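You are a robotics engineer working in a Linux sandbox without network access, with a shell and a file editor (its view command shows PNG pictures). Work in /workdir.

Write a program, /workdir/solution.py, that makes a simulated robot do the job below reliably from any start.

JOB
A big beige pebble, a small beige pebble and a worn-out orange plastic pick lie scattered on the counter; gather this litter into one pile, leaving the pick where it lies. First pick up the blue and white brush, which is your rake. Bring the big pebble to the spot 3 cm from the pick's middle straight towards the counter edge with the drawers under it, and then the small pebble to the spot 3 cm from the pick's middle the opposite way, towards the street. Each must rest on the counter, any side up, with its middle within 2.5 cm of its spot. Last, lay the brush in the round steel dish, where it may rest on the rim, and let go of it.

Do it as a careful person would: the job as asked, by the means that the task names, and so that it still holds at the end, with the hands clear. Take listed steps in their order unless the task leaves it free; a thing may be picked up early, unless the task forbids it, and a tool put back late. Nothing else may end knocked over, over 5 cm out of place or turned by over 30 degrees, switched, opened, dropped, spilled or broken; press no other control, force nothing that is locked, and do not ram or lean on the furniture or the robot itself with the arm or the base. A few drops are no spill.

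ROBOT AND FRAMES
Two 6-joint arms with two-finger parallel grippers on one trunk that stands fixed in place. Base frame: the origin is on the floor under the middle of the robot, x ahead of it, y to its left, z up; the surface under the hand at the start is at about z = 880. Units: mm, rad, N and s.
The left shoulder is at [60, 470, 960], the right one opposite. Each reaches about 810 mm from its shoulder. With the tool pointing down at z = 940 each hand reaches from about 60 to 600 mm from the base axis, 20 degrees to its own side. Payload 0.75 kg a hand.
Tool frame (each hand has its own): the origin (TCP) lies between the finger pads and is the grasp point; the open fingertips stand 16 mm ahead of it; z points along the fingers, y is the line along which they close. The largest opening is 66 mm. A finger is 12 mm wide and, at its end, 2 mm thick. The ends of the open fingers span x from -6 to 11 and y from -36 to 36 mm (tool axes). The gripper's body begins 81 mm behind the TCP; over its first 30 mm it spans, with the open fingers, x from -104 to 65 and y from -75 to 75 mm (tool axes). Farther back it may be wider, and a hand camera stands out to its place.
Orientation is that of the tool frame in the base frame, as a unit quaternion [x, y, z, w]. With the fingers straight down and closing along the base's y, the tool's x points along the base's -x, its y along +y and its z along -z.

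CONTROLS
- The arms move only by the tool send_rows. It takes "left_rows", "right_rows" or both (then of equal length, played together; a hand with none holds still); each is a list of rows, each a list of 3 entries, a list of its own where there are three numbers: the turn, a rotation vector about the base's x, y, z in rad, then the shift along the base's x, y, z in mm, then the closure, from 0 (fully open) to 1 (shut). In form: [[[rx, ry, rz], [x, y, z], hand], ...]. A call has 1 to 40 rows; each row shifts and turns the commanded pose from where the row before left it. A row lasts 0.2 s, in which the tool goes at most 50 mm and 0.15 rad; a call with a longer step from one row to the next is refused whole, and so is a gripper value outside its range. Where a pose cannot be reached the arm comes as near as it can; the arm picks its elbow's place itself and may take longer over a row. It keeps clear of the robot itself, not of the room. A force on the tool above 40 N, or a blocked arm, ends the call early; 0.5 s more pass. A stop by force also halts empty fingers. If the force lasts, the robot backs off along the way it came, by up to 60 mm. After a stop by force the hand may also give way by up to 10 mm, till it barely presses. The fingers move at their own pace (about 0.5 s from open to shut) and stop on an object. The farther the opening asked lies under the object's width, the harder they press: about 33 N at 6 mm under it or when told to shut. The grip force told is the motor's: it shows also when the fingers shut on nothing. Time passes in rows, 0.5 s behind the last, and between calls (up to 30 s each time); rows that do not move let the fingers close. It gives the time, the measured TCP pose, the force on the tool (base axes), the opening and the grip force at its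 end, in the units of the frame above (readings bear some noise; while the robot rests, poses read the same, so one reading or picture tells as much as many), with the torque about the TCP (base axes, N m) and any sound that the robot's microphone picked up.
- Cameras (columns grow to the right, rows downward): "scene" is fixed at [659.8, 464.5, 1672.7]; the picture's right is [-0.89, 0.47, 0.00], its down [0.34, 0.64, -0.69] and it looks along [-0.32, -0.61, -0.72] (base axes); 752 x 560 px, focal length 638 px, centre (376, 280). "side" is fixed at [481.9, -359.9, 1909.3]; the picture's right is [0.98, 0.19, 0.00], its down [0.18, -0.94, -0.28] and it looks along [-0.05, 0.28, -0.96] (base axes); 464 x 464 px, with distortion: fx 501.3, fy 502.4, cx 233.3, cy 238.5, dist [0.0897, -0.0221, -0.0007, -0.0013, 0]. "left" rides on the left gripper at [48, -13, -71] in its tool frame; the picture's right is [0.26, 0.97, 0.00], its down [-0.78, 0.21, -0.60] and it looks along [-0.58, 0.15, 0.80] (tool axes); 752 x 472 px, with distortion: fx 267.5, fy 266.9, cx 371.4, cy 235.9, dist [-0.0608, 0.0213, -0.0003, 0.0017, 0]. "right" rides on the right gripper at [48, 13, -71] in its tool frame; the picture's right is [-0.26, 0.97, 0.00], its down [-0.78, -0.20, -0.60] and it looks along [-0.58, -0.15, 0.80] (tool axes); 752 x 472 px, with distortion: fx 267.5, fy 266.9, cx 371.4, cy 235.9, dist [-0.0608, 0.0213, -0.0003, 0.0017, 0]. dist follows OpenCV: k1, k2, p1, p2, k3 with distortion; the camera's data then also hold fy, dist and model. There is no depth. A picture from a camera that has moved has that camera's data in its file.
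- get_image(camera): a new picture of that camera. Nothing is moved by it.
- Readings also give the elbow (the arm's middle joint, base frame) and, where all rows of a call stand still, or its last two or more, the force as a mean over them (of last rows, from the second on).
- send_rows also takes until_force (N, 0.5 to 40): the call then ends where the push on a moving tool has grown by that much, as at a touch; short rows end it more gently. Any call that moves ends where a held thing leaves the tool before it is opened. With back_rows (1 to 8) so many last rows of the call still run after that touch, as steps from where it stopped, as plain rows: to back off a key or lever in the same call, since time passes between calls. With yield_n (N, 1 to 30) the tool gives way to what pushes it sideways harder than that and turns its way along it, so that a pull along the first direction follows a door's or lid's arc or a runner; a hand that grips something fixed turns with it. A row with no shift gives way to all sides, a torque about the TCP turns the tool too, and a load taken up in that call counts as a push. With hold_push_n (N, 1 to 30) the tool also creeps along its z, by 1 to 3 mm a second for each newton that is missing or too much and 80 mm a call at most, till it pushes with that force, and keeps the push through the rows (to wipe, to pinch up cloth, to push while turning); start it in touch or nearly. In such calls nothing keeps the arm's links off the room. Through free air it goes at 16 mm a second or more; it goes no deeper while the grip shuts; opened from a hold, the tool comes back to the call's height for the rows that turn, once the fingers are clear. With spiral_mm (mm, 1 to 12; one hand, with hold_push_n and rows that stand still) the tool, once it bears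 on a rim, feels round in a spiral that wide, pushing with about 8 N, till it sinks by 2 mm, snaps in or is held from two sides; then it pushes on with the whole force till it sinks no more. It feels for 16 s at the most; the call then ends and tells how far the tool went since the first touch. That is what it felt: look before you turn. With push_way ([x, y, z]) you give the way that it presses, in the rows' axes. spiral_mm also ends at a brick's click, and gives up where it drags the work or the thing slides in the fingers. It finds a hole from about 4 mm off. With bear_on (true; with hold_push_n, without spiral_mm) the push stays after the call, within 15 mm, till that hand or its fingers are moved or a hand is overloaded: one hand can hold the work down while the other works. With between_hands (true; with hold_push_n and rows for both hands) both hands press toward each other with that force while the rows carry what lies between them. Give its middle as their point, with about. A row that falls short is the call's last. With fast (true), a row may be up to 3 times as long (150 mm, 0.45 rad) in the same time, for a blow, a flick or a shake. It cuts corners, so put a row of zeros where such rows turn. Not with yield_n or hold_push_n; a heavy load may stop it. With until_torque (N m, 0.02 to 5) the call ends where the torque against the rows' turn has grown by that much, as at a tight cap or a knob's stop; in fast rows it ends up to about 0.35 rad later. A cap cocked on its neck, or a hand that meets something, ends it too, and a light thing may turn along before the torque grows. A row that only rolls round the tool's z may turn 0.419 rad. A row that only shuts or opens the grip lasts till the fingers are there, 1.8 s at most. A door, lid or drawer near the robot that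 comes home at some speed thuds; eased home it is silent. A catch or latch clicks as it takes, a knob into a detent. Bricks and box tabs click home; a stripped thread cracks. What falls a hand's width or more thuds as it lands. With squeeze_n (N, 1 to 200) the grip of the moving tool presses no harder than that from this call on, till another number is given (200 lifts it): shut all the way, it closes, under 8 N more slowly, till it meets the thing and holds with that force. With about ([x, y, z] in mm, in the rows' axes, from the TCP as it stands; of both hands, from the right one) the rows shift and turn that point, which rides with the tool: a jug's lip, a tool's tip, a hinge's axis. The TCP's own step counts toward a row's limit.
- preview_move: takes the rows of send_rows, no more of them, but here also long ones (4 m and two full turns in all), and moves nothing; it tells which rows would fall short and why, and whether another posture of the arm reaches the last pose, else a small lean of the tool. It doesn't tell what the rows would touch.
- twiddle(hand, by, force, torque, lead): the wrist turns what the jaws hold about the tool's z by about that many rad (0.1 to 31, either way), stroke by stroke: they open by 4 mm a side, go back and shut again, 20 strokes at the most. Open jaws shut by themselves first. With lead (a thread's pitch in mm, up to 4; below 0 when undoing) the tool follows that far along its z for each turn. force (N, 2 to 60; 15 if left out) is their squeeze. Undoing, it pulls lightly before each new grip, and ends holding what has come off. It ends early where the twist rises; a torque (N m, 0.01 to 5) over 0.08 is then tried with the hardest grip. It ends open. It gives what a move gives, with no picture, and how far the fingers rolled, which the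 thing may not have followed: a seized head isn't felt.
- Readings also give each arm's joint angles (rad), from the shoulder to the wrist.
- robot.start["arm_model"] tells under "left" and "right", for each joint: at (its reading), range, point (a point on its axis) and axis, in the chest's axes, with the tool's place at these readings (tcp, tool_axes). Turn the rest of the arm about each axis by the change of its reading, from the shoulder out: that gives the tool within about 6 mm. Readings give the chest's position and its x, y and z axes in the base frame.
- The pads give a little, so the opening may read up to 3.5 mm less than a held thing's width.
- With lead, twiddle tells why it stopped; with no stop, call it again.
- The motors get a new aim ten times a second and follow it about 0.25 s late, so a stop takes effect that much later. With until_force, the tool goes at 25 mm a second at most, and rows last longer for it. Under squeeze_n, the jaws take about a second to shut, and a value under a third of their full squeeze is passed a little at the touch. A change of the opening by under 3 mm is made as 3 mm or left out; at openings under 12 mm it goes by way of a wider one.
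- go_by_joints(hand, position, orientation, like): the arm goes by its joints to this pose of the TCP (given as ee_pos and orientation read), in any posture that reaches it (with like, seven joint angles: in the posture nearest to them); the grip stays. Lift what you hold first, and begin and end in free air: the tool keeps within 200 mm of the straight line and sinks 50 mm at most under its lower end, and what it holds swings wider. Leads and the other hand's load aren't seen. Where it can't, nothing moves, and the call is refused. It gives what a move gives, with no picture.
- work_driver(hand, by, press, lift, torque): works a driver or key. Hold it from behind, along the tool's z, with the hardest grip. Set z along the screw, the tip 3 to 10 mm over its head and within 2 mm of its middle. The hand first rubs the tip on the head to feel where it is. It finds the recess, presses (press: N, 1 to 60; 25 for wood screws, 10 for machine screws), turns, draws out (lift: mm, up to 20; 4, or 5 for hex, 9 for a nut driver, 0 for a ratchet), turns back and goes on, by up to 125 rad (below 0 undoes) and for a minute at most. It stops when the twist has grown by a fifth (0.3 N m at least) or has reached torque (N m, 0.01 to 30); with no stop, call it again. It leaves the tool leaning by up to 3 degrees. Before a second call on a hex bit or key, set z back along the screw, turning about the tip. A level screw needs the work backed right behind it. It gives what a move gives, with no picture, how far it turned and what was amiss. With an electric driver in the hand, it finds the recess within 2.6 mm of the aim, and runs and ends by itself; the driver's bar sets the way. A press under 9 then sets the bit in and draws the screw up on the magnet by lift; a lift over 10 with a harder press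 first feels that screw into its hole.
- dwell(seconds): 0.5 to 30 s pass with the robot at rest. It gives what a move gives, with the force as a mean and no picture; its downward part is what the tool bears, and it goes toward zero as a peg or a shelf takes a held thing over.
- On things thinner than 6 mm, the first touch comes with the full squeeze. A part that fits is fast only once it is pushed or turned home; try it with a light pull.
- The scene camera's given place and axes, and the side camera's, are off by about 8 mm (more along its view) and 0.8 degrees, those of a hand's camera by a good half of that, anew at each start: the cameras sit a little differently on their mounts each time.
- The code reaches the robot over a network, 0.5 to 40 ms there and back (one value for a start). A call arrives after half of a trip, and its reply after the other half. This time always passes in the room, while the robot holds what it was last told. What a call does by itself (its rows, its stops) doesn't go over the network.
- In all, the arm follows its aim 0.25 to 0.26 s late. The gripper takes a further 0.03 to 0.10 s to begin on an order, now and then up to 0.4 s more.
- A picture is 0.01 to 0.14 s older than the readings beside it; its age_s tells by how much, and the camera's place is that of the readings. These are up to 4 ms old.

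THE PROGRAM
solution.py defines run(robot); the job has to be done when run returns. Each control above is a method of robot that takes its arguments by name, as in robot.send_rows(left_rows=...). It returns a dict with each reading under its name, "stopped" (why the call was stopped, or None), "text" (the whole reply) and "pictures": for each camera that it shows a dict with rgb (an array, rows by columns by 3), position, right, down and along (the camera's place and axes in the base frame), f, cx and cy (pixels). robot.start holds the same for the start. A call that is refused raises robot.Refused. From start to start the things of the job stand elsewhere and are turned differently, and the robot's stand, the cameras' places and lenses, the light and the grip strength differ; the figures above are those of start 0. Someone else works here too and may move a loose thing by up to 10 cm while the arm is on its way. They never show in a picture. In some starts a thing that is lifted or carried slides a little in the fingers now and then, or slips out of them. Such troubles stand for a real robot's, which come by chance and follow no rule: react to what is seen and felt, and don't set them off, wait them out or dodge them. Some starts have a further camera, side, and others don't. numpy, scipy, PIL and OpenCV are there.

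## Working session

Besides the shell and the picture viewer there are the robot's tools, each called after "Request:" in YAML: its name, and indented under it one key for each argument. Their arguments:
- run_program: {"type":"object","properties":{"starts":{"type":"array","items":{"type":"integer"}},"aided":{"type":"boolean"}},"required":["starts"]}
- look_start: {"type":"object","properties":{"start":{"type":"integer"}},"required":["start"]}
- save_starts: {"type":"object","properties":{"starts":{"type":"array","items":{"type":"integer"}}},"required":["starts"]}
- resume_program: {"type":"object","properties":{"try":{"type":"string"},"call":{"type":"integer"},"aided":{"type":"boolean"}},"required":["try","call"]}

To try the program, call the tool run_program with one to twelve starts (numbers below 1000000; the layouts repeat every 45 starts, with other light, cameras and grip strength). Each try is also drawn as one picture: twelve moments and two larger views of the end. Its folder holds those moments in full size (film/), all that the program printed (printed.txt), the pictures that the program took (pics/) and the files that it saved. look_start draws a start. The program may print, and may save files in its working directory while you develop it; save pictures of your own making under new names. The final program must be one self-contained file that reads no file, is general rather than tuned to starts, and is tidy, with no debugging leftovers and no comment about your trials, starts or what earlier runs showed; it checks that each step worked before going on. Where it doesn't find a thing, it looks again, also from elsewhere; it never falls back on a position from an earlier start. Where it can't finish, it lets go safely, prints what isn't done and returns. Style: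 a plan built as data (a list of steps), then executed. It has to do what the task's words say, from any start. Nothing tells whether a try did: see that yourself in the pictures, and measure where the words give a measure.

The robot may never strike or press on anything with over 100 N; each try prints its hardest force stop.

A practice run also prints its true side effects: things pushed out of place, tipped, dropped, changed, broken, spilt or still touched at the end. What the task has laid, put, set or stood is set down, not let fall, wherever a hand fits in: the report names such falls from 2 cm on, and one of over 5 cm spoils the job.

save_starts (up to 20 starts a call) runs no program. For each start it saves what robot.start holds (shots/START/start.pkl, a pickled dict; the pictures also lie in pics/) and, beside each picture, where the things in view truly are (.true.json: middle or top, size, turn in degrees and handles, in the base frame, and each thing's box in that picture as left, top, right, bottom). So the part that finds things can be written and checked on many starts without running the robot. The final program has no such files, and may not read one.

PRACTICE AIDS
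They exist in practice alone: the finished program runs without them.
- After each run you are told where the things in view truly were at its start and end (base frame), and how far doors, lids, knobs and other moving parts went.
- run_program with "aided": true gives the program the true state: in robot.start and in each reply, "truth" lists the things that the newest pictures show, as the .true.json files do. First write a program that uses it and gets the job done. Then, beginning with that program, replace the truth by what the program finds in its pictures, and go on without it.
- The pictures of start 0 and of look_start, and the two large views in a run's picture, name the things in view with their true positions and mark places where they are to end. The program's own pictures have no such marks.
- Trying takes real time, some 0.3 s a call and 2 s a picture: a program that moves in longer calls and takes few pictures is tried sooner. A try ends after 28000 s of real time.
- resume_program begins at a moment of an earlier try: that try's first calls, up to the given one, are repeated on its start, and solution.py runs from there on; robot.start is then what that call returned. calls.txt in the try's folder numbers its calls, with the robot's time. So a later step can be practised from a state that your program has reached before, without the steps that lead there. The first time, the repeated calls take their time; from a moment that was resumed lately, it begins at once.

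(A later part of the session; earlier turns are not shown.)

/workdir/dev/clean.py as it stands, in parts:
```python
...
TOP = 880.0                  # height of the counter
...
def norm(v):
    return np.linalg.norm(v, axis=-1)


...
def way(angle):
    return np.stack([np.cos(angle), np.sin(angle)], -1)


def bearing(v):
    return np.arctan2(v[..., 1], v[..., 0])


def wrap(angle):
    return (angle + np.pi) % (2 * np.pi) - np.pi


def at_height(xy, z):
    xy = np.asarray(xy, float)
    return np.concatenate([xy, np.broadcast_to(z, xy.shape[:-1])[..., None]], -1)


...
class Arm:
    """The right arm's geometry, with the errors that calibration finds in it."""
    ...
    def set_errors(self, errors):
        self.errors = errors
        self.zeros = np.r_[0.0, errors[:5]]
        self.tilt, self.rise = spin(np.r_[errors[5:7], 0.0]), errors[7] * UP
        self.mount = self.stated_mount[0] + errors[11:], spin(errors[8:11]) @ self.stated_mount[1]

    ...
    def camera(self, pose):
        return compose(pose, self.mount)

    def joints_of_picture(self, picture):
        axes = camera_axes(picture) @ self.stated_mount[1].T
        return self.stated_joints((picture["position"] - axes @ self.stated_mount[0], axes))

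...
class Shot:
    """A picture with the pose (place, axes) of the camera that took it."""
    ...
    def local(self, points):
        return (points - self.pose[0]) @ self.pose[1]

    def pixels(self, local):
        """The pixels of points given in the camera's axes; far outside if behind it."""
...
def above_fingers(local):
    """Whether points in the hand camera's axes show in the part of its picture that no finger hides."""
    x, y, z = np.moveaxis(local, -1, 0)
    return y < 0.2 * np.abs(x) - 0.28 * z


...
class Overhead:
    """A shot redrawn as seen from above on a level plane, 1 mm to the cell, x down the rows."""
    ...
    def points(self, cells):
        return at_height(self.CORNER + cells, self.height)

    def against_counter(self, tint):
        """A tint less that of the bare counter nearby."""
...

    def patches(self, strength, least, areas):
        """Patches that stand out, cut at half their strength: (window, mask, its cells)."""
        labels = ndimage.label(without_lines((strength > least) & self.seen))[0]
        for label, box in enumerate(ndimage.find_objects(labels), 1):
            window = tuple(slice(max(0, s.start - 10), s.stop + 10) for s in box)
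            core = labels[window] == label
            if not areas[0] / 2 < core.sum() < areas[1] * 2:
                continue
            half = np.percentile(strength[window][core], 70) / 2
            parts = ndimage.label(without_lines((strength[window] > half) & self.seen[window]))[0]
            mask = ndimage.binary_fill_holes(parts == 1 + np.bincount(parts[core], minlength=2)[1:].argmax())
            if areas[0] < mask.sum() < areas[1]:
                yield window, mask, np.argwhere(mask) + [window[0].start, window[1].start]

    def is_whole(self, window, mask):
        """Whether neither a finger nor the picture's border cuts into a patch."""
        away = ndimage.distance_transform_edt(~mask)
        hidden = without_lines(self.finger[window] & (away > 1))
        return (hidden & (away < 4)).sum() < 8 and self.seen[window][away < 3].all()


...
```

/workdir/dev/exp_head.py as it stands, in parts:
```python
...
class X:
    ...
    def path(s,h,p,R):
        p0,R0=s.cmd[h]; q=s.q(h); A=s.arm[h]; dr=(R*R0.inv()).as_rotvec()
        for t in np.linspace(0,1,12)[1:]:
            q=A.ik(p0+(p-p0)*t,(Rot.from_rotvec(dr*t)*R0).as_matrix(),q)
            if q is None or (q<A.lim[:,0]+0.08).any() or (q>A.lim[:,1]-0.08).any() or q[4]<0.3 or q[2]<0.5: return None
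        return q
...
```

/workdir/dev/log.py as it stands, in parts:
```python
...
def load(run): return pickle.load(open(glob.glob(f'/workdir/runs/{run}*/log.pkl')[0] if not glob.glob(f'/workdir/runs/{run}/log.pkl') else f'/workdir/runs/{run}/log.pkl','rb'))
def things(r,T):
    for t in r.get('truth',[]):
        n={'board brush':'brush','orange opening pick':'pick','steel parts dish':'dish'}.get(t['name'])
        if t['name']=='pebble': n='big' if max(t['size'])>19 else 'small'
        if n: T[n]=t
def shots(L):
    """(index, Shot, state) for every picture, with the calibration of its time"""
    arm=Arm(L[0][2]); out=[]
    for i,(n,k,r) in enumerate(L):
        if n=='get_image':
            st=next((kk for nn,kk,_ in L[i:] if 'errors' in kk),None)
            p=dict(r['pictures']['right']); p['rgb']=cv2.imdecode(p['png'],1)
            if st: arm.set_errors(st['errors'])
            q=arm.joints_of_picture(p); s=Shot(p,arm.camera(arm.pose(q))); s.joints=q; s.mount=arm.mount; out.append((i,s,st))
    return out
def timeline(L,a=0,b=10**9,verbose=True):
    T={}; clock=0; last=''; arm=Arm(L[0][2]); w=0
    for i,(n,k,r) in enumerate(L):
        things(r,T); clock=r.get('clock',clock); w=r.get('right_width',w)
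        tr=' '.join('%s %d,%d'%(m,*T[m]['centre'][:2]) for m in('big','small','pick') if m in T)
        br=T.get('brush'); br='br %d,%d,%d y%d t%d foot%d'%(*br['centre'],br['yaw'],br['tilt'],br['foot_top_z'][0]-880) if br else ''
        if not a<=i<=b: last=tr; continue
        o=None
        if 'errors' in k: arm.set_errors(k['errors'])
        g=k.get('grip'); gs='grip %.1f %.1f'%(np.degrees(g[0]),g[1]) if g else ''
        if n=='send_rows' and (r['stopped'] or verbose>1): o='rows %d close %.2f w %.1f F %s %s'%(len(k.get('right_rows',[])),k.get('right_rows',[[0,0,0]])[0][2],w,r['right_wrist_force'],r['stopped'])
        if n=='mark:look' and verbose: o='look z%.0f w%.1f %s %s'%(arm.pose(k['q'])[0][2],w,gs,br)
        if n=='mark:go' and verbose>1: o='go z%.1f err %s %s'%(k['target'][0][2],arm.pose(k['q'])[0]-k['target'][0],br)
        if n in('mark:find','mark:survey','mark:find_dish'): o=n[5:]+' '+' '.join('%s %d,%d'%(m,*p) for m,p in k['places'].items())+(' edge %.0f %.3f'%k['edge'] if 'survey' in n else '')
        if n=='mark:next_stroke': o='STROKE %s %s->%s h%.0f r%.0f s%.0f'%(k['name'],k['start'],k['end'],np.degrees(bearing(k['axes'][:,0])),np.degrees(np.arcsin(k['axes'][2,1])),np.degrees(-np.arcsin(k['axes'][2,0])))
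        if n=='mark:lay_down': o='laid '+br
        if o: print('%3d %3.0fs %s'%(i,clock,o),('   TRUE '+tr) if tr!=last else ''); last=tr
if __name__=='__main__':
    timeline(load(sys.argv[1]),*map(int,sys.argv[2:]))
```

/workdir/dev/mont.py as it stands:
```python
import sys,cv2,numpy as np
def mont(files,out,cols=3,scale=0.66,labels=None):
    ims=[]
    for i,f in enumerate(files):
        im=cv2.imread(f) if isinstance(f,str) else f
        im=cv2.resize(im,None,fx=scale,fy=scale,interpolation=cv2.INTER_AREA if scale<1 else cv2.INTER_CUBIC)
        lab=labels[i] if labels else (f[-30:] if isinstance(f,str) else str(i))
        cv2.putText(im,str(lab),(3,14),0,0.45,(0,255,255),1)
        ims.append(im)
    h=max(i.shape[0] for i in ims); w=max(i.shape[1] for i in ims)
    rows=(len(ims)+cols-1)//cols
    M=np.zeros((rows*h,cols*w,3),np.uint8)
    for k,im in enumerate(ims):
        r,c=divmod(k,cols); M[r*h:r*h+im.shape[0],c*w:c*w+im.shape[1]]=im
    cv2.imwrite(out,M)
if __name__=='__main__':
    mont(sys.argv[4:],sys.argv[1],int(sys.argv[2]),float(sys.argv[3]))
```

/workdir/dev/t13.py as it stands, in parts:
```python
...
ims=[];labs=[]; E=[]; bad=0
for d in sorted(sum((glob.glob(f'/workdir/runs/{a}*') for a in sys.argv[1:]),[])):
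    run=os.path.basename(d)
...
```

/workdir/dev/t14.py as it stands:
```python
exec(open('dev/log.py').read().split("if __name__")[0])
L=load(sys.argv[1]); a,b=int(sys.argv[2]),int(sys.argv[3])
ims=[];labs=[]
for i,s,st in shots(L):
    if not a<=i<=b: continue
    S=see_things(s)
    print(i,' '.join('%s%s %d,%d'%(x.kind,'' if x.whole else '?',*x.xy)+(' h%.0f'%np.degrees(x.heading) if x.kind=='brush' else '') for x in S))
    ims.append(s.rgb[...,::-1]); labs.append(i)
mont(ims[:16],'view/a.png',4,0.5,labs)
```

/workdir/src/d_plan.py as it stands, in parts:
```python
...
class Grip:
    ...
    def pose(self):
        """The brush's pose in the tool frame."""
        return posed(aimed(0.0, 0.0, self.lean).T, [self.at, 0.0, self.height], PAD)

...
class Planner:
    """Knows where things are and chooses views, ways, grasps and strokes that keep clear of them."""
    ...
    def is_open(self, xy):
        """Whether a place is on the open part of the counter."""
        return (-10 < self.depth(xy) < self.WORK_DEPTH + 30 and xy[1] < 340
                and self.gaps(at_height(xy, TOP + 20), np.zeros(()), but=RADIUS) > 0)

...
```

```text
truly, parts that move: tool drawer slides from 0 (shut) to 340 (open) mm: 0 at the start, 0 to 0 on the way, 0 at the end; heater temperature dial turns from -135 (shut) to 135 (open) degrees: 0 at the start, 0 to 0 on the way, 0 at the end; heater switch turns from -9 (shut) to 9 (open) degrees: -9 at the start, -9 to -9 on the way, -9 at the end; ticket drawer slides from 0 (shut) to 340 (open) mm: 0 at the start, 0 to 0 on the way, 0 at the end; screen cleaner trigger turns from 0 (shut) to 20 (open) degrees: -0 at the start, -0 to -0 on the way, -0 at the end; hutch socket switch turns from -8 (shut) to 8 (open) degrees: -8 at the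 start, -8 to -8 on the way, -8 at the end; battery drawer slides from 0 (shut) to 340 (open) mm: 0 at the start, 0 to 0 on the way, 0 at the end
Trying again: the brush has slipped out of the fingers.
Both pebbles lie by the pick and the brush lies in the dish.

start 35: the program ran to its end; ended at 326 s after 197 calls; force stops 0; side effects: none; picture: runs/012_start35/film.png
truly, at the start (base frame, mm): board brush middle [421.0, -393.0, 888.0], turned 154.0 degrees; pebble middle [390.0, -124.0, 885.0], turned -95.0 degrees; repair counter middle [636.0, 126.0, 441.0], turned -90.0 degrees; pebble middle [415.0, 126.0, 884.0], turned -77.0 degrees; steel parts dish middle [605.0, -256.0, 901.0], turned -97.0 degrees; orange opening pick middle [353.0, -270.0, 880.0], turned -90.0 degrees; tool drawer middle [417.0, -63.0, 761.0], slid to 0.0 (shut 0.0, open 340.0); heater temperature dial middle [546.0, -510.0, 917.0], turned to 0.0 degrees (shut -135.0, open 135.0); yellowed printed case middle [574.0, 104.0, 885.0], turned -91.0 degrees; lid middle [605.0, -128.0, 1090.0], turned 180.0 degrees; cleaning alcohol bottle middle [605.0, -128.0, 986.0], turned 180.0 degrees; heater switch middle [550.0, -558.0, 918.0], turned to -9.0 degrees (shut -9.0, open 9.0); white usb cable middle [623.0, 0.0, 885.0]; screen heater middle [625.0, -485.0, 926.0], turned -90.0 degrees; screen cleaner trigger middle [555.0, -639.0, 1060.0], turned to -0.0 degrees (shut 0.0, open 20.0); ticket drawer middle [415.0, -515.0, 752.0], slid to 0.0 (shut 0.0, open 340.0)
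truly, at the end (base frame, mm): board brush middle [579.0, -252.0, 922.0], turned -15.0 degrees; pebble middle [318.0, -265.0, 885.0], turned -112.0 degrees; repair counter middle [636.0, 126.0, 441.0], turned -90.0 degrees; pebble middle [392.0, -270.0, 884.0], turned -34.0 degrees; steel parts dish middle [608.0, -256.0, 901.0], turned -98.0 degrees; orange opening pick middle [353.0, -270.0, 880.0], turned -90.0 degrees; cleaning alcohol bottle middle [605.0, -128.0, 986.0], turned 180.0 degrees; lid middle [605.0, -128.0, 1090.0], turned 180.0 degrees; heater temperature dial middle [546.0, -510.0, 917.0], turned to 0.0 degrees (shut -135.0, open 135.0); tool drawer middle [417.0, -63.0, 761.0], slid to 0.0 (shut 0.0, open 340.0); screen heater middle [625.0, -485.0, 926.0], turned -90.0 degrees; contact cleaner can middle [700.0, -122.0, 977.0], turned 180.0 degrees; lid middle [700.0, -122.0, 1070.0], turned 180.0 degrees; white usb cable middle [623.0, 0.0, 885.0]; usb cable plug middle [681.0, 14.0, 884.0], turned -128.0 degrees; yellowed printed case middle [574.0, 104.0, 885.0], turned -91.0 degrees
truly, parts that move: tool drawer slides from 0 (shut) to 340 (open) mm: 0 at the start, 0 to 0 on the way, 0 at the end; heater temperature dial turns from -135 (shut) to 135 (open) degrees: 0 at the start, 0 to 0 on the way, 0 at the end; heater switch turns from -9 (shut) to 9 (open) degrees: -9 at the start, -9 to -9 on the way, -9 at the end; screen cleaner trigger turns from 0 (shut) to 20 (open) degrees: -0 at the start, -0 to -0 on the way, -0 at the end; ticket drawer slides from 0 (shut) to 340 (open) mm: 0 at the start, 0 to 0 on the way, 0 at the end; hutch socket switch turns from -8 (shut) to 8 (open) degrees: -8 at the start, -8 to -8 on the way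, -8 at the end; battery drawer slides from 0 (shut) to 340 (open) mm: 0 at the start, 0 to 0 on the way, 0 at the end
Both pebbles lie by the pick and the brush lies in the dish.

start 29: the program ran to its end; ended at 242 s after 146 calls; force stops 0; side effects: none; picture: runs/012_start29/film.png
truly, at the start (base frame, mm): board brush middle [448.0, -231.0, 888.0], turned 108.0 degrees; pebble middle [413.0, -1.0, 885.0], turned -155.0 degrees; repair counter middle [686.0, 126.0, 441.0], turned -90.0 degrees; pebble middle [437.0, 80.0, 884.0], turned 0.0 degrees; steel parts dish middle [608.0, -273.0, 901.0], turned 176.0 degrees; orange opening pick middle [526.0, -47.0, 880.0], turned -90.0 degrees; lid middle [655.0, -128.0, 1090.0], turned 180.0 degrees; cleaning alcohol bottle middle [655.0, -128.0, 986.0], turned -180.0 degrees; tool drawer middle [467.0, -63.0, 761.0], slid to 0.0 (shut 0.0, open 340.0); yellowed printed case middle [624.0, 104.0, 885.0], turned -91.0 degrees; heater temperature dial middle [596.0, -510.0, 917.0], turned to 0.0 degrees (shut -135.0, open 135.0); lid middle [750.0, -122.0, 1070.0], turned 180.0 degrees; contact cleaner can middle [750.0, -122.0, 977.0], turned 180.0 degrees; white usb cable middle [673.0, 0.0, 885.0]; ticket drawer middle [466.0, -515.0, 752.0], slid to 0.0 (shut 0.0, open 340.0); screen heater middle [675.0, -485.0, 926.0], turned -90.0 degrees
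truly, at the end (base frame, mm): board brush middle [581.0, -256.0, 922.0], turned -23.0 degrees; pebble middle [491.0, -45.0, 885.0], turned -129.0 degrees; repair counter middle [686.0, 126.0, 441.0], turned -90.0 degrees; pebble middle [565.0, -48.0, 884.0], turned -60.0 degrees; steel parts dish middle [608.0, -273.0, 901.0], turned 176.0 degrees; orange opening pick middle [526.0, -47.0, 880.0], turned -90.0 degrees; cleaning alcohol bottle middle [655.0, -128.0, 986.0], turned -180.0 degrees; tool drawer middle [467.0, -63.0, 761.0], slid to 0.0 (shut 0.0, open 340.0); lid middle [655.0, -128.0, 1090.0], turned 180.0 degrees; white usb cable middle [673.0, 0.0, 885.0]; yellowed printed case middle [624.0, 104.0, 885.0], turned -91.0 degrees; contact cleaner can middle [750.0, -122.0, 977.0], turned 180.0 degrees; usb cable plug middle [731.0, 14.0, 884.0], turned -128.0 degrees; lid middle [750.0, -122.0, 1070.0], turned 180.0 degrees; battery drawer middle [466.0, -63.0, 618.0], slid to 0.0 (shut 0.0, open 340.0); silver foil battery middle [675.0, 199.0, 885.0], turned -109.0 degrees
truly, parts that move: tool drawer slides from 0 (shut) to 340 (open) mm: 0 at the start, 0 to 0 on the way, 0 at the end; heater temperature dial turns from -135 (shut) to 135 (open) degrees: 0 at the start, 0 to 0 on the way, 0 at the end; ticket drawer slides from 0 (shut) to 340 (open) mm: 0 at the start, 0 to 0 on the way, 0 at the end; heater switch turns from -9 (shut) to 9 (open) degrees: -9 at the start, -9 to -9 on the way, -9 at the end; screen cleaner trigger turns from 0 (shut) to 20 (open) degrees: -0 at the start, -0 to -0 on the way, -0 at the end; battery drawer slides from 0 (shut) to 340 (open) mm: 0 at the start, 0 to 0 on the way, 0 at the end; hutch socket switch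 turns from -8 (shut) to 8 (open) degrees: -8 at the start, -8 to -8 on the way, -8 at the end
Both pebbles lie by the pick and the brush lies in the dish.

start 33: the program ran to its end; ended at 308 s after 187 calls; force stops 0; side effects: none; picture: runs/012_start33/film.png
truly, at the start (base frame, mm): board brush middle [440.0, -248.0, 888.0], turned -106.0 degrees; pebble middle [421.0, 64.0, 885.0], turned -58.0 degrees; repair counter middle [686.0, 176.0, 441.0], turned -90.0 degrees; pebble middle [328.0, 80.0, 884.0], turned 103.0 degrees; steel parts dish middle [721.0, -219.0, 901.0], turned 161.0 degrees; orange opening pick middle [504.0, 14.0, 880.0], turned -90.0 degrees; tool drawer middle [467.0, -13.0, 761.0], slid to 0.0 (shut 0.0, open 340.0); lid middle [655.0, -78.0, 1090.0], turned 180.0 degrees; yellowed printed case middle [624.0, 154.0, 885.0], turned -91.0 degrees; cleaning alcohol bottle middle [655.0, -78.0, 986.0], turned 180.0 degrees; white usb cable middle [673.0, 50.0, 885.0]
truly, at the end (base frame, mm): board brush middle [669.0, -222.0, 926.0], turned 0.0 degrees; pebble middle [469.0, 12.0, 885.0], turned -48.0 degrees; repair counter middle [686.0, 176.0, 441.0], turned -90.0 degrees; pebble middle [534.0, 15.0, 884.0], turned 104.0 degrees; steel parts dish middle [721.0, -219.0, 901.0], turned 161.0 degrees; orange opening pick middle [504.0, 14.0, 880.0], turned -90.0 degrees; tool drawer middle [467.0, -13.0, 761.0], slid to 0.0 (shut 0.0, open 340.0); cleaning alcohol bottle middle [655.0, -78.0, 986.0], turned 180.0 degrees; lid middle [655.0, -78.0, 1090.0], turned 180.0 degrees; white usb cable middle [673.0, 50.0, 885.0]; yellowed printed case middle [624.0, 154.0, 885.0], turned -91.0 degrees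; contact cleaner can middle [750.0, -72.0, 977.0], turned 180.0 degrees; usb cable plug middle [731.0, 64.0, 884.0], turned -128.0 degrees; lid middle [750.0, -72.0, 1070.0], turned 180.0 degrees; battery drawer middle [466.0, -13.0, 618.0], slid to 0.0 (shut 0.0, open 340.0); silver foil battery middle [675.0, 249.0, 885.0], turned -109.0 degrees
truly, parts that move: tool drawer slides from 0 (shut) to 340 (open) mm: 0 at the start, 0 to 0 on the way, 0 at the end; heater temperature dial turns from -135 (shut) to 135 (open) degrees: 0 at the start, 0 to 0 on the way, 0 at the end; heater switch turns from -9 (shut) to 9 (open) degrees: -9 at the start, -9 to -9 on the way, -9 at the end; screen cleaner trigger turns from 0 (shut) to 20 (open) degrees: -0 at the start, -0 to -0 on the way, -0 at the end; ticket drawer slides from 0 (shut) to 340 (open) mm: 0 at the start, 0 to 0 on the way, 0 at the end; hutch socket switch turns from -8 (shut) to 8 (open) degrees: -8 at the start, -8 to -8 on the way, -8 at the end; battery drawer slides from 0 (shut) to 340 (open) mm: 0 at the start, 0 to 0 on the way, 0 at the end
Both pebbles lie by the pick and the brush lies in the dish.

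start 44: the program ran to its end; ended at 457 s after 288 calls; force stops 0; side effects: none; picture: runs/012_start44/film.png
truly, at the start (base frame, mm): board brush middle [407.0, -369.0, 888.0], turned 165.0 degrees; pebble middle [320.0, 90.0, 885.0], turned 170.0 degrees; repair counter middle [636.0, 126.0, 441.0], turned -90.0 degrees; pebble middle [350.0, -75.0, 884.0], turned 7.0 degrees; steel parts dish middle [612.0, -266.0, 901.0], turned -99.0 degrees; lower board middle [607.0, 418.0, 885.0], turned -87.0 degrees; gold precision screwdriver middle [610.0, 316.0, 885.0], turned 96.0 degrees; black back cover middle [633.0, 625.0, 882.0], turned -98.0 degrees; orange opening pick middle [465.0, -229.0, 880.0], turned -90.0 degrees; opened silver phone middle [672.0, 421.0, 884.0], turned -87.0 degrees; gold screwdriver swivel cap middle [666.0, 322.0, 885.0], turned to 0.0 degrees (shut 0.0, open 360.0); lid middle [605.0, -128.0, 1090.0], turned 180.0 degrees; silver foil battery middle [625.0, 199.0, 885.0], turned -109.0 degrees; scrap of old gasket middle [732.0, 381.0, 880.0], turned -82.0 degrees; sim eject pin middle [630.0, 208.0, 884.0], turned 121.0 degrees; gold phone middle [614.0, 756.0, 885.0], turned -71.0 degrees
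truly, at the end (base frame, mm): board brush middle [579.0, -262.0, 922.0], turned -11.0 degrees; pebble middle [436.0, -228.0, 885.0], turned -160.0 degrees; repair counter middle [636.0, 126.0, 441.0], turned -90.0 degrees; pebble middle [496.0, -228.0, 884.0], turned -22.0 degrees; steel parts dish middle [612.0, -266.0, 901.0], turned -99.0 degrees; lid middle [605.0, -128.0, 1090.0], turned 180.0 degrees; cleaning alcohol bottle middle [605.0, -128.0, 986.0], turned 180.0 degrees; orange opening pick middle [465.0, -229.0, 880.0], turned -90.0 degrees; lid middle [700.0, -122.0, 1070.0], turned 180.0 degrees; contact cleaner can middle [700.0, -122.0, 977.0], turned 180.0 degrees; hutch socket switch middle [760.0, -307.0, 985.0], turned to -8.0 degrees (shut -8.0, open 8.0); white usb cable middle [623.0, 0.0, 885.0]; heater temperature dial middle [546.0, -510.0, 917.0], turned to 0.0 degrees (shut -135.0, open 135.0); screen heater middle [625.0, -485.0, 926.0], turned -90.0 degrees; tool drawer middle [417.0, -63.0, 761.0], slid to 0.0 (shut 0.0, open 340.0); usb cable plug middle [681.0, 14.0, 884.0], turned -128.0 degrees
truly, parts that move: gold screwdriver swivel cap turns from 0 (shut) to 360 (open) degrees: 0 at the start, 0 to 0 on the way, 0 at the end; heater temperature dial turns from -135 (shut) to 135 (open) degrees: 0 at the start, 0 to 0 on the way, 0 at the end; heater switch turns from -9 (shut) to 9 (open) degrees: -9 at the start, -9 to -9 on the way, -9 at the end; screen cleaner trigger turns from 0 (shut) to 20 (open) degrees: -0 at the start, -0 to -0 on the way, -0 at the end; ticket drawer slides from 0 (shut) to 340 (open) mm: 0 at the start, 0 to 0 on the way, 0 at the end; hutch socket switch turns from -8 (shut) to 8 (open) degrees: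 -8 at the start, -8 to -8 on the way, -8 at the end; tool drawer slides from 0 (shut) to 340 (open) mm: 0 at the start, 0 to 0 on the way, 0 at the end; battery drawer slides from 0 (shut) to 340 (open) mm: 0 at the start, 0 to 0 on the way, 0 at the end
Trying again: the brush is no longer under the hand.
Trying again: the brush is no longer under the hand.
Trying again: the brush is no longer under the hand.
Trying again: the brush is no longer under the hand.
Trying again: the brush is no longer under the hand.
Trying again: the brush is no longer under the hand.
Trying again: the brush is no longer under the hand.
Trying again: the brush has slipped out of the fingers.
Both pebbles lie by the pick and the brush lies in the dish.

start 42: the program ran to its end; ended at 415 s after 238 calls; force stops 1, the hardest at 40 N; side effects: none; picture: runs/012_start42/film.png
truly, at the start (base frame, mm): board brush middle [377.0, -400.0, 888.0], turned -177.0 degrees; pebble middle [278.0, 112.0, 885.0], turned -135.0 degrees; repair counter middle [636.0, 126.0, 441.0], turned -90.0 degrees; pebble middle [338.0, 89.0, 884.0], turned 11.0 degrees; steel parts dish middle [581.0, -266.0, 901.0], turned -164.0 degrees; tool drawer middle [417.0, -63.0, 761.0], slid to 0.0 (shut 0.0, open 340.0); yellowed printed case middle [574.0, 104.0, 885.0], turned -91.0 degrees; orange opening pick middle [428.0, -223.0, 880.0], turned -90.0 degrees; lid middle [605.0, -128.0, 1090.0], turned 180.0 degrees; cleaning alcohol bottle middle [605.0, -128.0, 986.0], turned 180.0 degrees; white usb cable middle [623.0, 0.0, 885.0]; silver foil battery middle [625.0, 199.0, 885.0], turned -109.0 degrees; heater temperature dial middle [546.0, -510.0, 917.0], turned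 to 0.0 degrees (shut -135.0, open 135.0); usb cable plug middle [681.0, 14.0, 884.0], turned -128.0 degrees; lid middle [700.0, -122.0, 1070.0], turned 180.0 degrees; contact cleaner can middle [700.0, -122.0, 977.0], turned 180.0 degrees
truly, at the end (base frame, mm): board brush middle [551.0, -268.0, 922.0], turned 5.0 degrees; pebble middle [395.0, -222.0, 885.0], turned -160.0 degrees; repair counter middle [636.0, 126.0, 441.0], turned -90.0 degrees; pebble middle [462.0, -222.0, 884.0], turned -33.0 degrees; steel parts dish middle [581.0, -266.0, 901.0], turned -164.0 degrees; orange opening pick middle [428.0, -223.0, 880.0], turned -90.0 degrees; cleaning alcohol bottle middle [605.0, -128.0, 986.0], turned 180.0 degrees; lid middle [605.0, -128.0, 1090.0], turned 180.0 degrees; tool drawer middle [417.0, -63.0, 761.0], slid to 0.0 (shut 0.0, open 340.0); contact cleaner can middle [700.0, -122.0, 977.0], turned 180.0 degrees; white usb cable middle [623.0, 0.0, 885.0]; lid middle [700.0, -122.0, 1070.0], turned 180.0 degrees; heater temperature dial middle [546.0, -510.0, 917.0], turned to 0.0 degrees (shut -135.0, open 135.0); yellowed printed case middle [574.0, 104.0, 885.0], turned -91.0 degrees; screen heater middle [625.0, -485.0, 926.0], turned -90.0 degrees; usb cable plug middle [681.0, 14.0, 884.0], turned -128.0 degrees
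truly, parts that move: tool drawer slides from 0 (shut) to 340 (open) mm: 0 at the start, 0 to 0 on the way, 0 at the end; heater temperature dial turns from -135 (shut) to 135 (open) degrees: 0 at the start, 0 to 0 on the way, 0 at the end; heater switch turns from -9 (shut) to 9 (open) degrees: -9 at the start, -9 to -9 on the way, -9 at the end; ticket drawer slides from 0 (shut) to 340 (open) mm: 0 at the start, 0 to 0 on the way, 0 at the end; hutch socket switch turns from -8 (shut) to 8 (open) degrees: -8 at the start, -8 to -8 on the way, -8 at the end; screen cleaner trigger turns from 0 (shut) to 20 (open) degrees: -0 at the start, -0 to -0 on the way, -0 at the end; battery drawer slides from 0 (shut) to 340 (open) mm: 0 at the start, 0 to 0 on the way, 0 at the end
Trying again: the arm has met resistance.
Both pebbles lie by the pick and the brush lies in the dish.
```

```bash
cd /workdir && python3 dev/sum.py 012 | cut -c1-330; python3 - <<E
exec(open('/workdir/dev/log.py').read().split("if __name__")[0])
np.set_printoptions(precision=2)
for run in ('012_start49','012_start42'):
  L=load(run)
  for i,(nm,k,r) in enumerate(L):
    if nm=='send_rows' and r['stopped']:
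        prev=[x for x in L[:i] if x[0]=='send_rows'][-1][2]
        print(run,i,len(k['right_rows']),r['stopped'][:90],'\n   from',prev['right_joint angles'],prev['right_ee_pos'],prev['right_wrist_force'],'\n   at',r['right_joint angles'],r['right_ee_pos'],r['right_wrist_force'],r['right_elbow'])
E
```

```text
012_start12 264s looks 45 strokes bbsss | big 4 small 5 brush-dish 31 t14 |  | tip0.2 w13.7 tip-0.4 w13.9 tip-0.2 w13.9 | 104:): the held thing left the tool;
     10/45? -x4 28/42x3 28/43 28/44x3 31/44 33/43x3 35/43x7 -x2
     T: the brush has slipped out of the fingers.
012_start29 242s looks 44 strokes bbssss | big 5 small 9 brush-dish 32 t14 |  | tip1.1 w13.7 | 
     25/43x11 27/43x9 29/43 35/42 -x2
012_start33 308s looks 48 strokes bbssss | big 5 small 1 brush-dish 52 t23 |  | tip-0.4 w13.7 tip-0.1 w13.7 tip-0.7 w14.0 | 
     29/41 34/40 37/40 42/39 42/40x3 44/40 44/41 -x2 35/39 38/38x3 45/37 46/36 -x2 34/40x2 34/41x2 35/41x2 34/40 -x2
012_start35 326s looks 49 strokes bbbssssss | big 7 small 9 brush-dish 29 t19 | dish+2,+0@350 | tip0.7 w13.8 tip-0.0 w13.5 | 
     -1/48 -x2 31/45 30/45x3 30/44x4 32/44x4 32/45x2 36/45x3 38/45x2 40/46 40/46? 40/46 43/46 -x3
012_start42 415s looks 66 strokes bbbbsssss | big 3 small 4 brush-dish 30 t13 |  | tip0.2 w13.9 tip-0.1 w13.5 | 45:): the force on the tool passed 
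     16/42 -x2 28/43x13 28/44x14 -x2
     T: the arm has met resistance.
012_start44 457s looks 77 strokes bbbbbbsss | big 1 small 1 brush-dish 33 t14 |  | tip-0.1 w13.8 tip-0.4 w13.9 tip-0.4 w13.8 tip-0.3 w13.8 | 302:): the held thing left the tool;
     -0/43 -x16 28/39 29/40x4 31/40 35/40x2 39/39 45/39x2 -x5 28/42 29/42x3 29/43x3 33/43x5 30/43x3 34/43x4 34/42 -x4
     T: the brush is no longer under the hand. T: the brush is no longer under the hand. T: the brush is no longer under the hand. T: the brush is no longer under the hand. T: the brush is no longer under the hand. T: the brush is no longer under the hand. T: the brush is no longer under the hand. T: the brush has slipped out of
012_start49 482s looks 79 strokes bbbbbbssss | big 3 small 9 brush-dish 41 t20 |  | tip6.3 w0.0 tip0.2 w13.6 | 40:): the force on the tool passed  83:): the force on the tool passed 
     34/39 33/39 34/39x5 34/39? 34/40x2 34/41x7 35/41x3 34/41 35/41 34/40x2 35/40 35/41 35/40 34/40 -x2
     T: the arm has met resistance. T: the arm has met resistance. T: the fingers did not close on the brush.
012_start51 280s looks 42 strokes bbbbbss | big 1 small 6 brush-dish 33 t14 |  | tip0.3 w13.9 | 
     28/42x4 27/43 27/42x15 -x2
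012_start55 292s looks 46 strokes bbbbsss | big 4 small 5 brush-dish 32 t14 |  | tip-1.0 w13.8 | 
     28/42x15 28/43x3 28/42 28/43 28/42x3 -x2
012_start61 290s looks 49 strokes bbbsss | big 2 small 7 brush-dish 32 t13 |  | tip-0.9 w0.0 tip0.2 w13.7 | 
     35/43x2 35/44x2 35/45x7 36/45 36/46x4 36/46? 36/46x4 -x2
     T: the fingers did not close on the brush.
012_start64 271s looks 46 strokes bbssss | big 5 small 7 brush-dish 33 t14 |  | tip1.3 w0.0 tip-0.4 w13.9 | 
     33/43x2 32/43 33/43x4 33/44x5 35/44x4 37/44 40/44 40/44? -x2
     T: the fingers did not close on the brush.
012_start7 414s looks 62 strokes bbbbbbbsssss | big 3 small 3 brush-dish 32 t14 |  | tip-0.0 w0.0 tip0.0 w13.8 tip-0.4 w13.8 tip-0.2 w13.8 | 
     3/43 -x2 35/39x3 34/39 35/39x5 38/38x2 38/39x6 41/39x2 41/40 44/39x2 -x2 32/42 32/43 33/43 34/43x2 34/42 35/42 38/42 -x3
     T: the fingers did not close on the brush.
012_start49 40 21 stopped in row 6 (right hand): the force on the tool passed its limit at 40 N (the reading 
   from [1.038, 0.871, 0.0, 0.506, 0.086, 1.492, -2.258] [357.7, 69.3, 974.2] [-6.0, -9.6, -8.0] 
   at [1.026, 0.869, 0.0, 0.548, 0.133, 1.438, -1.95] [359.2, 73.8, 964.1] [2.0, 1.7, 0.5] [199.2, -241.1, 1107.9]
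012_start49 83 14 stopped in row 4 (right hand): the force on the tool passed its limit at 40 N (the reading 
   from [0.838, 0.934, 0.0, 0.541, 0.625, 1.23, -0.688] [416.8, 91.6, 974.2] [-7.5, -9.3, 1.6] 
   at [0.866, 0.894, 0.0, 0.579, 0.55, 1.229, -0.552] [407.4, 90.6, 977.6] [-22.5, -25.7, -5.7] [236.0, -263.1, 1101.2]
012_start42 45 18 stopped in row 3 (right hand): the force on the tool passed its limit at 40 N (the reading 
   from [1.337, 0.853, 0.0, 0.562, -0.182, 1.527, 2.752] [234.5, 105.6, 966.5] [-0.3, -3.5, 0.2] 
   at [1.325, 0.826, 0.0, 0.602, -0.169, 1.522, 2.759] [238.1, 99.2, 969.0] [-6.0, -25.3, -5.7] [124.2, -217.0, 1120.0]
```

```bash
cd /workdir && python3 dev/log.py 012_start44 0 200 1 | cut -c1-200 | head -60
```

```text
  4   4s look z1095 w66.0  br 407,-369,888 y165 t0 foot0    TRUE big 320,90 small 350,-75 pick 465,-229
  7  10s look z1086 w66.0  br 407,-369,888 y165 t0 foot0 
 10  17s look z1080 w66.0  br 407,-369,888 y165 t0 foot0 
 13  23s look z1050 w66.0  br 407,-369,888 y165 t0 foot0 
 16  26s look z1056 w66.0  br 407,-369,888 y165 t0 foot0 
 19  29s look z1066 w66.0  br 407,-369,888 y165 t0 foot0 
 22  32s look z1091 w66.0  br 407,-369,888 y165 t0 foot0 
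 25  37s look z1040 w66.0  br 407,-369,888 y165 t0 foot0 
 29  47s look z976 w66.0  br 407,-369,888 y165 t0 foot0 
 32  53s look z963 w66.0  br 407,-369,888 y165 t0 foot0 
 35  56s look z967 w66.0  br 407,-369,888 y165 t0 foot0 
 38  61s look z971 w66.0  br 407,-369,888 y165 t0 foot0 
 41  64s look z958 w66.0  br 407,-369,888 y165 t0 foot0 
 44  68s look z975 w66.0  br 407,-369,888 y165 t0 foot0 
 47  77s look z1138 w66.0  br 407,-369,888 y165 t0 foot0 
 50  82s look z963 w66.0  br 407,-369,888 y165 t0 foot0 
 53  85s look z1063 w66.0  br 407,-369,888 y165 t0 foot0 
 56  90s look z1121 w66.0  br 407,-369,888 y165 t0 foot0 
 60  94s look z973 w46.1  br 407,-369,888 y165 t0 foot0 
 61  94s find big 317,93 small 349,-72 pick 466,-224 brush 441,-374 dish 612,-264 
 64  96s look z956 w46.1  br 407,-369,888 y165 t0 foot0 
 77 105s look z952 w13.8 grip -0.4 43.5 br 346,-317,944 y154 t4 foot55 
 87 114s laid br 349,-318,888 y155 t0 foot0 
 91 116s look z971 w46.8  br 349,-318,888 y155 t0 foot0 
 92 116s find big 317,93 small 349,-72 pick 466,-223 brush 381,-328 dish 612,-264 
 95 118s look z959 w46.8  br 349,-318,888 y155 t0 foot0 
100 122s look z976 w46.8  br 349,-318,888 y155 t0 foot0 
101 122s find big 317,93 small 349,-72 pick 466,-224 brush 381,-329 dish 612,-264 
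104 124s look z959 w46.8  br 349,-318,888 y155 t0 foot0 
109 129s look z976 w46.8  br 349,-318,888 y155 t0 foot0 
110 129s find big 317,93 small 349,-72 pick 467,-224 brush 383,-330 dish 612,-264 
113 131s look z959 w46.8  br 349,-318,888 y155 t0 foot0 
118 135s look z974 w46.8  br 349,-318,888 y155 t0 foot0 
119 135s find big 317,93 small 349,-72 pick 466,-224 brush 381,-329 dish 612,-264 
122 137s look z960 w46.8  br 349,-318,888 y155 t0 foot0 
127 141s look z974 w46.8  br 349,-318,888 y155 t0 foot0 
128 141s find big 317,93 small 349,-72 pick 466,-224 brush 381,-329 dish 612,-264 
131 143s look z961 w46.8  br 349,-318,888 y155 t0 foot0 
136 147s look z975 w46.8  br 349,-318,888 y155 t0 foot0 
137 147s find big 317,93 small 349,-72 pick 466,-225 brush 381,-329 dish 612,-264 
140 149s look z960 w46.8  br 349,-318,888 y155 t0 foot0 
145 154s look z975 w46.8  br 349,-318,888 y155 t0 foot0 
146 154s find big 317,93 small 349,-72 pick 466,-225 brush 382,-329 dish 612,-264 
149 156s look z960 w46.8  br 349,-318,888 y155 t0 foot0 
154 160s look z976 w46.8  br 349,-318,888 y155 t0 foot0 
155 160s find big 317,93 small 349,-72 pick 466,-224 brush 384,-331 dish 612,-264 
158 162s look z958 w46.8  br 349,-318,888 y155 t0 foot0 
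171 172s look z970 w13.8 grip 27.8 38.8 br 269,-35,941 y-178 t30 foot17 
172 172s find big 317,94 small 348,-70 pick 466,-224 brush 384,-331 dish 612,-264 
173 172s STROKE big [317.1  94.9]->[351.8  74.9] h60 r0 s5 
176 179s look z936 w13.8 grip 28.7 40.3 br 256,36,921 y59 t6 foot23 
194 190s look z951 w13.8 grip 28.7 40.4 br 397,17,940 y28 t3 foot51    TRUE big 353,67 small 350,-75 pick 465,-229
195 190s find big 351,71 small 347,-71 pick 466,-224 brush 384,-331 dish 612,-264 
196 190s STROKE big [351.1  71.5]->[430.8  24.8] h60 r0 s8 
199 193s look z939 w13.8 grip 28.8 40.4 br 294,13,920 y58 t9 foot17 
```

```bash
cd /workdir && python3 dev/t14.py 012_start44 88 160
```

```text
90 pick 466,-223 pebble? 316,96 brush 381,-328 h155
94 pick 466,-225
99 pick 466,-224 brush 381,-329 h155
103 pick 466,-224
108 pick 467,-224 brush 383,-330 h155
112 pick 466,-225
117 pick 466,-224 brush 381,-329 h155
121 pick 466,-225
126 pick 466,-224 brush 381,-329 h155
130 pick 466,-225
135 pick 466,-225 brush 381,-329 h155
139 pick 466,-224
144 pick 466,-225 brush 382,-329 h155
148 pick 466,-225
153 pick 466,-224 brush 384,-331 h156
157 pick 467,-224 brush 380,-328 h155
```

View /workdir/view/a.png

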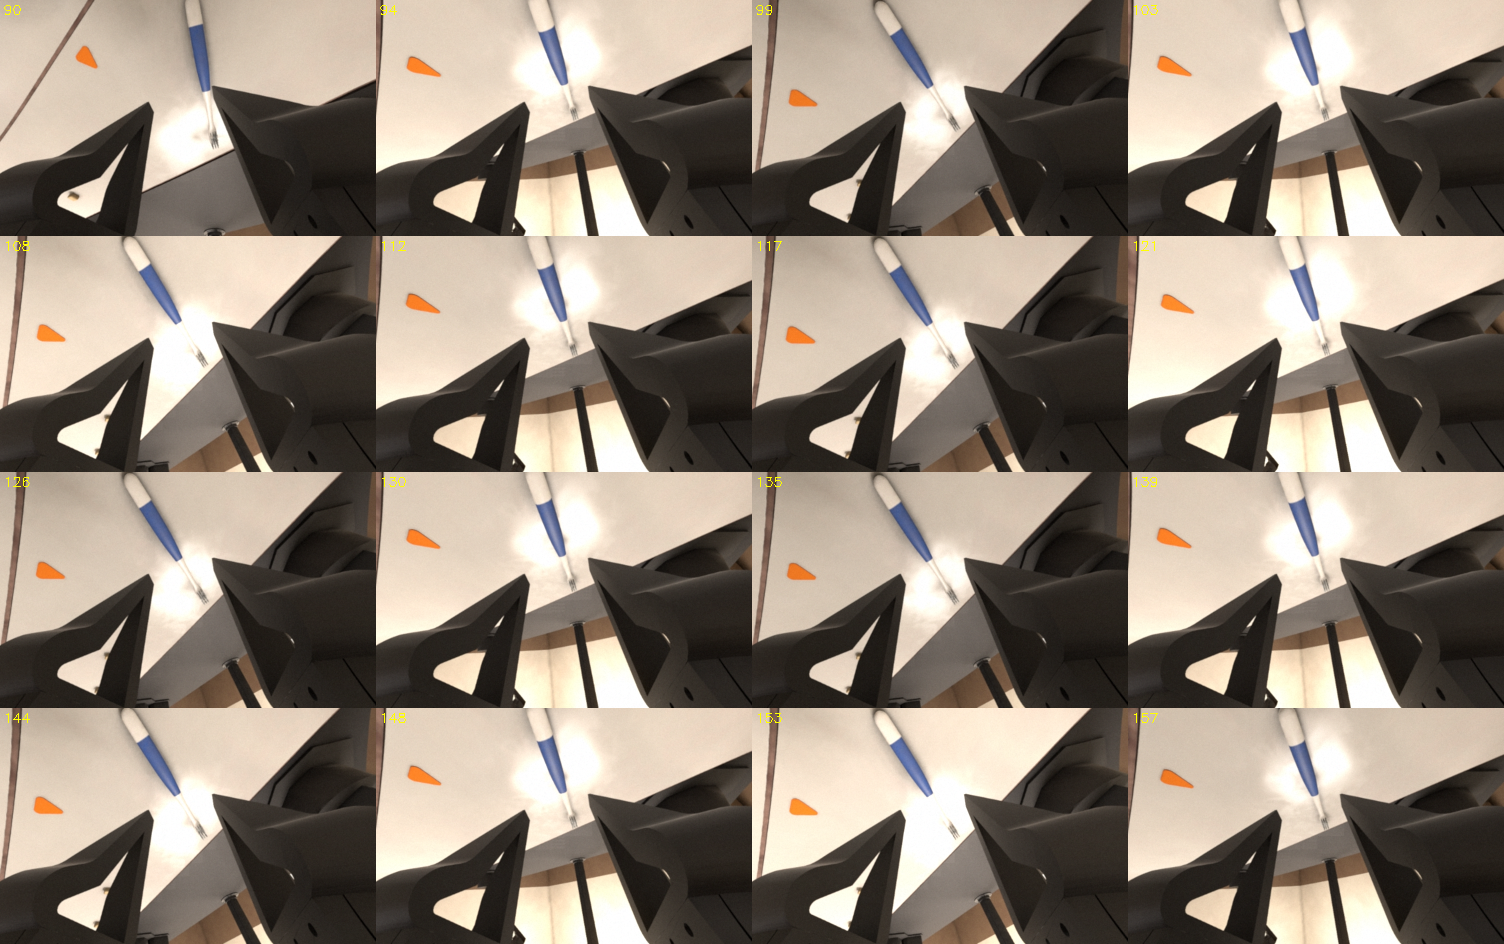

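```bash
cd /workdir && cat > dev/t24.py <<'E'
exec(open('dev/log.py').read().split("if __name__")[0])
L=load(sys.argv[1]); ims=[]
for i,s,st in shots(L):
    if i not in map(int,sys.argv[2:]): continue
    view=Overhead(s,TOP+4.5); yellow,red=view.against_counter(view.yellow),view.against_counter(view.red)
    for window,mask,cells in view.patches(-yellow,0.3,(100,8000)):
        spread,axes=np.linalg.eigh(np.cov(cells.T)); along=(cells-cells.mean(0))@axes[:,1]
        print(i,view.points(cells.mean(0)),len(cells),np.ptp(along),spread,np.median(red[window][mask]),np.percentile(-yellow[window][mask],70))
    c=(st['places']['brush']-view.CORNER).astype(int); w=(slice(c[0]-70,c[0]+70),slice(c[1]-70,c[1]+70))
    for a in (view.light,128-200*view.yellow,128-200*yellow): ims.append(cv2.resize(np.repeat(np.clip(a[w],0,255).astype(np.uint8)[...,None],3,2),None,fx=3,fy=3))
mont(ims,'view/a.png',3,1,list(range(len(ims))))
E
python3 dev/t24.py 012_start44 94 157
```

```text
94 [ 361.2 -320.9  884.5] 360 38.481882180049794 [10.1 95.6] -0.07200487 0.35638288
94 [ 394.2 -336.1  884.5] 437 37.873896230177074 [15.6 95.6] -0.09405864 0.41695732
157 [ 379.2 -327.8  884.5] 929 71.04526725772206 [ 15.1 386.2] -0.09423678 0.41130194
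```

View /workdir/view/a.png

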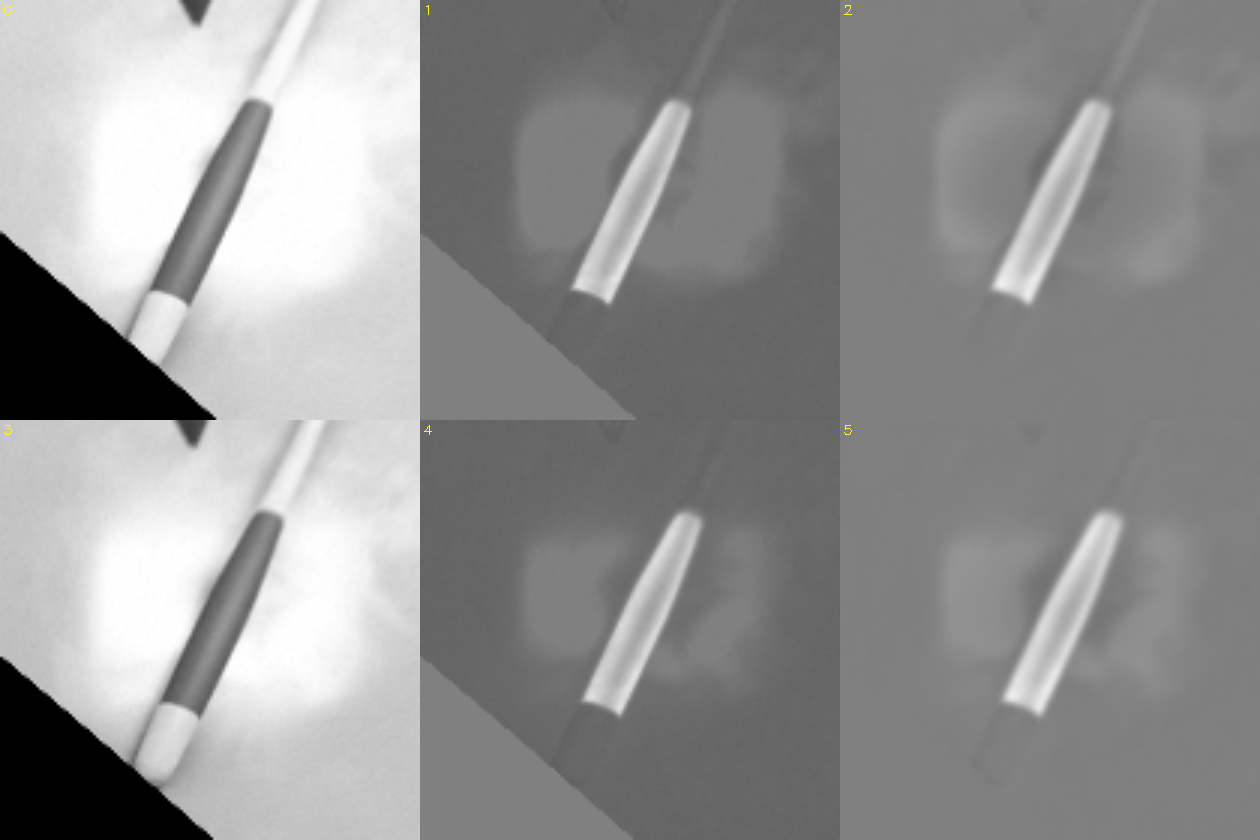

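```bash
cd /workdir && cat > dev/t25.py <<'E'
exec(open('dev/log.py').read().split("if __name__")[0])
import os,collections
def all_shots(run):
    """(i, shot with final calibration, truth, state)"""
    L=load(run); arm=Arm(L[0][2]); fin=[k for n,k,r in L if 'errors' in k]
    if not fin: return
    arm.set_errors(fin[-1]['errors']); T={}
    for i,(n,k,r) in enumerate(L):
        things(r,T)
        if n=='get_image':
            st=next((kk for nn,kk,_ in L[i:] if 'errors' in kk),None)
            p=dict(r['pictures']['right']); p['rgb']=cv2.imdecode(p['png'],1)
            q=arm.joints_of_picture(p); s=Shot(p,arm.camera(arm.pose(q))); s.joints=q
            P=Planner(arm); P.edge=fin[-1]['edge']; P.places=dict(fin[-1]['places'])
            yield i,s,dict(T),st,P
def brushes(view,yellow,red,least):
    out=[]
    for window,mask,cells in view.patches(-yellow,least,(450,2200)):
        spread,axes=np.linalg.eigh(np.cov(cells.T)); along=(cells-cells.mean(0))@axes[:,1]
        if 45<np.ptp(along)<95 and spread[0]<40 and np.median(red[window][mask])>-0.5:
            out.append((view.points(cells.mean(0))[:2],np.ptp(along)>62 and view.is_whole(window,mask),bearing(axes[:,1]*np.sign((along**3).mean())),np.percentile(-yellow[window][mask],70)))
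    return out
def one(run):
    R=[]
    for i,s,T,st,P in all_shots(run):
        if 'brush' not in T or (st and st['grip']) : continue
        b=T['brush']; h=np.radians(b['yaw']); mid=np.array(b['centre'][:2])-35.5*way(h)
        if b['foot_top_z'][0]>882: continue
        ends=at_height(mid+np.outer([-38,38],way(h)),TOP+6); loc=s.local(ends); uv=s.pixels(loc)
        vis=above_fingers(loc).all() and (uv>5).all() and (uv<[747,467]).all() and ((s.pose[0][2]-TOP)/norm(loc)>0.4).all()
        view=Overhead(s,TOP+4.5); yellow,red=view.against_counter(view.yellow),view.against_counter(view.red)
        for least in (0.3,0.22,0.18,0.15):
            B=[x for x in brushes(view,yellow,red,least) if P.is_open(x[0])]
            hit=[x for x in B if norm(x[0]-mid)<14 and x[1]]
            R.append((run,i,least,vis,bool(hit),bool(hit) and abs(wrap(hit[0][2]-h))>0.2,sum(norm(x[0]-mid)>30 and x[1] for x in B),sum(norm(x[0]-mid)>30 for x in B),hit[0][3] if hit else 0))
    return R
if __name__=='__main__':
    from multiprocessing import Pool
    runs=sorted(os.path.basename(d) for a in sys.argv[1:] for d in glob.glob(f'runs/{a}*'))
    with Pool() as p: R=sum(p.map(one,runs),[])
    for least in (0.3,0.22,0.18,0.15):
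        r=[x for x in R if x[2]==least]
        print(least,'n',len(r),'visible',sum(x[3] for x in r),'missed',[(x[0][-2:],x[1]) for x in r if x[3] and not x[4]],'hits',sum(x[4] for x in r),'wrong way',[(x[0],x[1]) for x in r if x[5]],'false whole',[(x[0],x[1]) for x in r if x[6]],'false any',sum(x[7] for x in r),'strength',np.percentile([x[8] for x in r if x[4]],[0,2,10,50]).round(2).tolist())
E
time OMP_NUM_THREADS=1 python3 dev/t25.py 010 011 012
```

```text
0.3 n 787 visible 181 missed [('t0', 50), ('t9', 78), ('52', 18), ('52', 31), ('56', 58), ('64', 18), ('29', 58), ('29', 62), ('35', 31), ('42', 3), ('49', 108), ('49', 111), ('51', 56), ('t7', 3)] hits 360 wrong way [('010_start23', 76), ('010_start3', 9), ('011_start51', 42), ('011_start55', 24), ('011_start57', 27), ('012_start29', 36), ('012_start33', 28), ('012_start51', 41), ('012_start61', 48)] false whole [] false any 0 strength [0.36, 0.44, 0.51, 0.56]
0.22 n 787 visible 181 missed [('t0', 50), ('t9', 78), ('52', 18), ('52', 31), ('56', 58), ('64', 18), ('29', 58), ('29', 62), ('35', 31), ('42', 3), ('51', 56), ('t7', 3)] hits 369 wrong way [('011_start51', 42), ('011_start55', 24), ('011_start57', 27), ('012_start29', 36), ('012_start33', 28), ('012_start49', 108), ('012_start49', 111), ('012_start51', 41), ('012_start61', 48)] false whole [] false any 0 strength [0.31, 0.39, 0.49, 0.56]
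0.18 n 787 visible 181 missed [('t0', 50), ('t9', 78), ('52', 18), ('52', 31), ('56', 58), ('64', 18), ('29', 58), ('29', 62), ('35', 31), ('42', 3), ('51', 56), ('t7', 3)] hits 371 wrong way [('011_start51', 42), ('011_start55', 24), ('011_start57', 24), ('011_start57', 27), ('012_start29', 36), ('012_start33', 28), ('012_start49', 108), ('012_start49', 111), ('012_start51', 41), ('012_start55', 24), ('012_start61', 24), ('012_start61', 48)] false whole [] false any 0 strength [0.26, 0.39, 0.49, 0.56]
0.15 n 787 visible 181 missed [('t0', 50), ('t9', 78), ('52', 18), ('52', 31), ('56', 58), ('64', 18), ('29', 58), ('29', 62), ('35', 31), ('42', 3), ('51', 56), ('t7', 3)] hits 371 wrong way [('011_start51', 42), ('011_start55', 24), ('011_start57', 24), ('011_start57', 27), ('012_start29', 36), ('012_start33', 28), ('012_start49', 108), ('012_start49', 111), ('012_start51', 41), ('012_start55', 24), ('012_start61', 24), ('012_start61', 48)] false whole [] false any 0 strength [0.26, 0.39, 0.49, 0.56]
real	1m9.630s
user	2m3.706s
sys	0m8.968s
```

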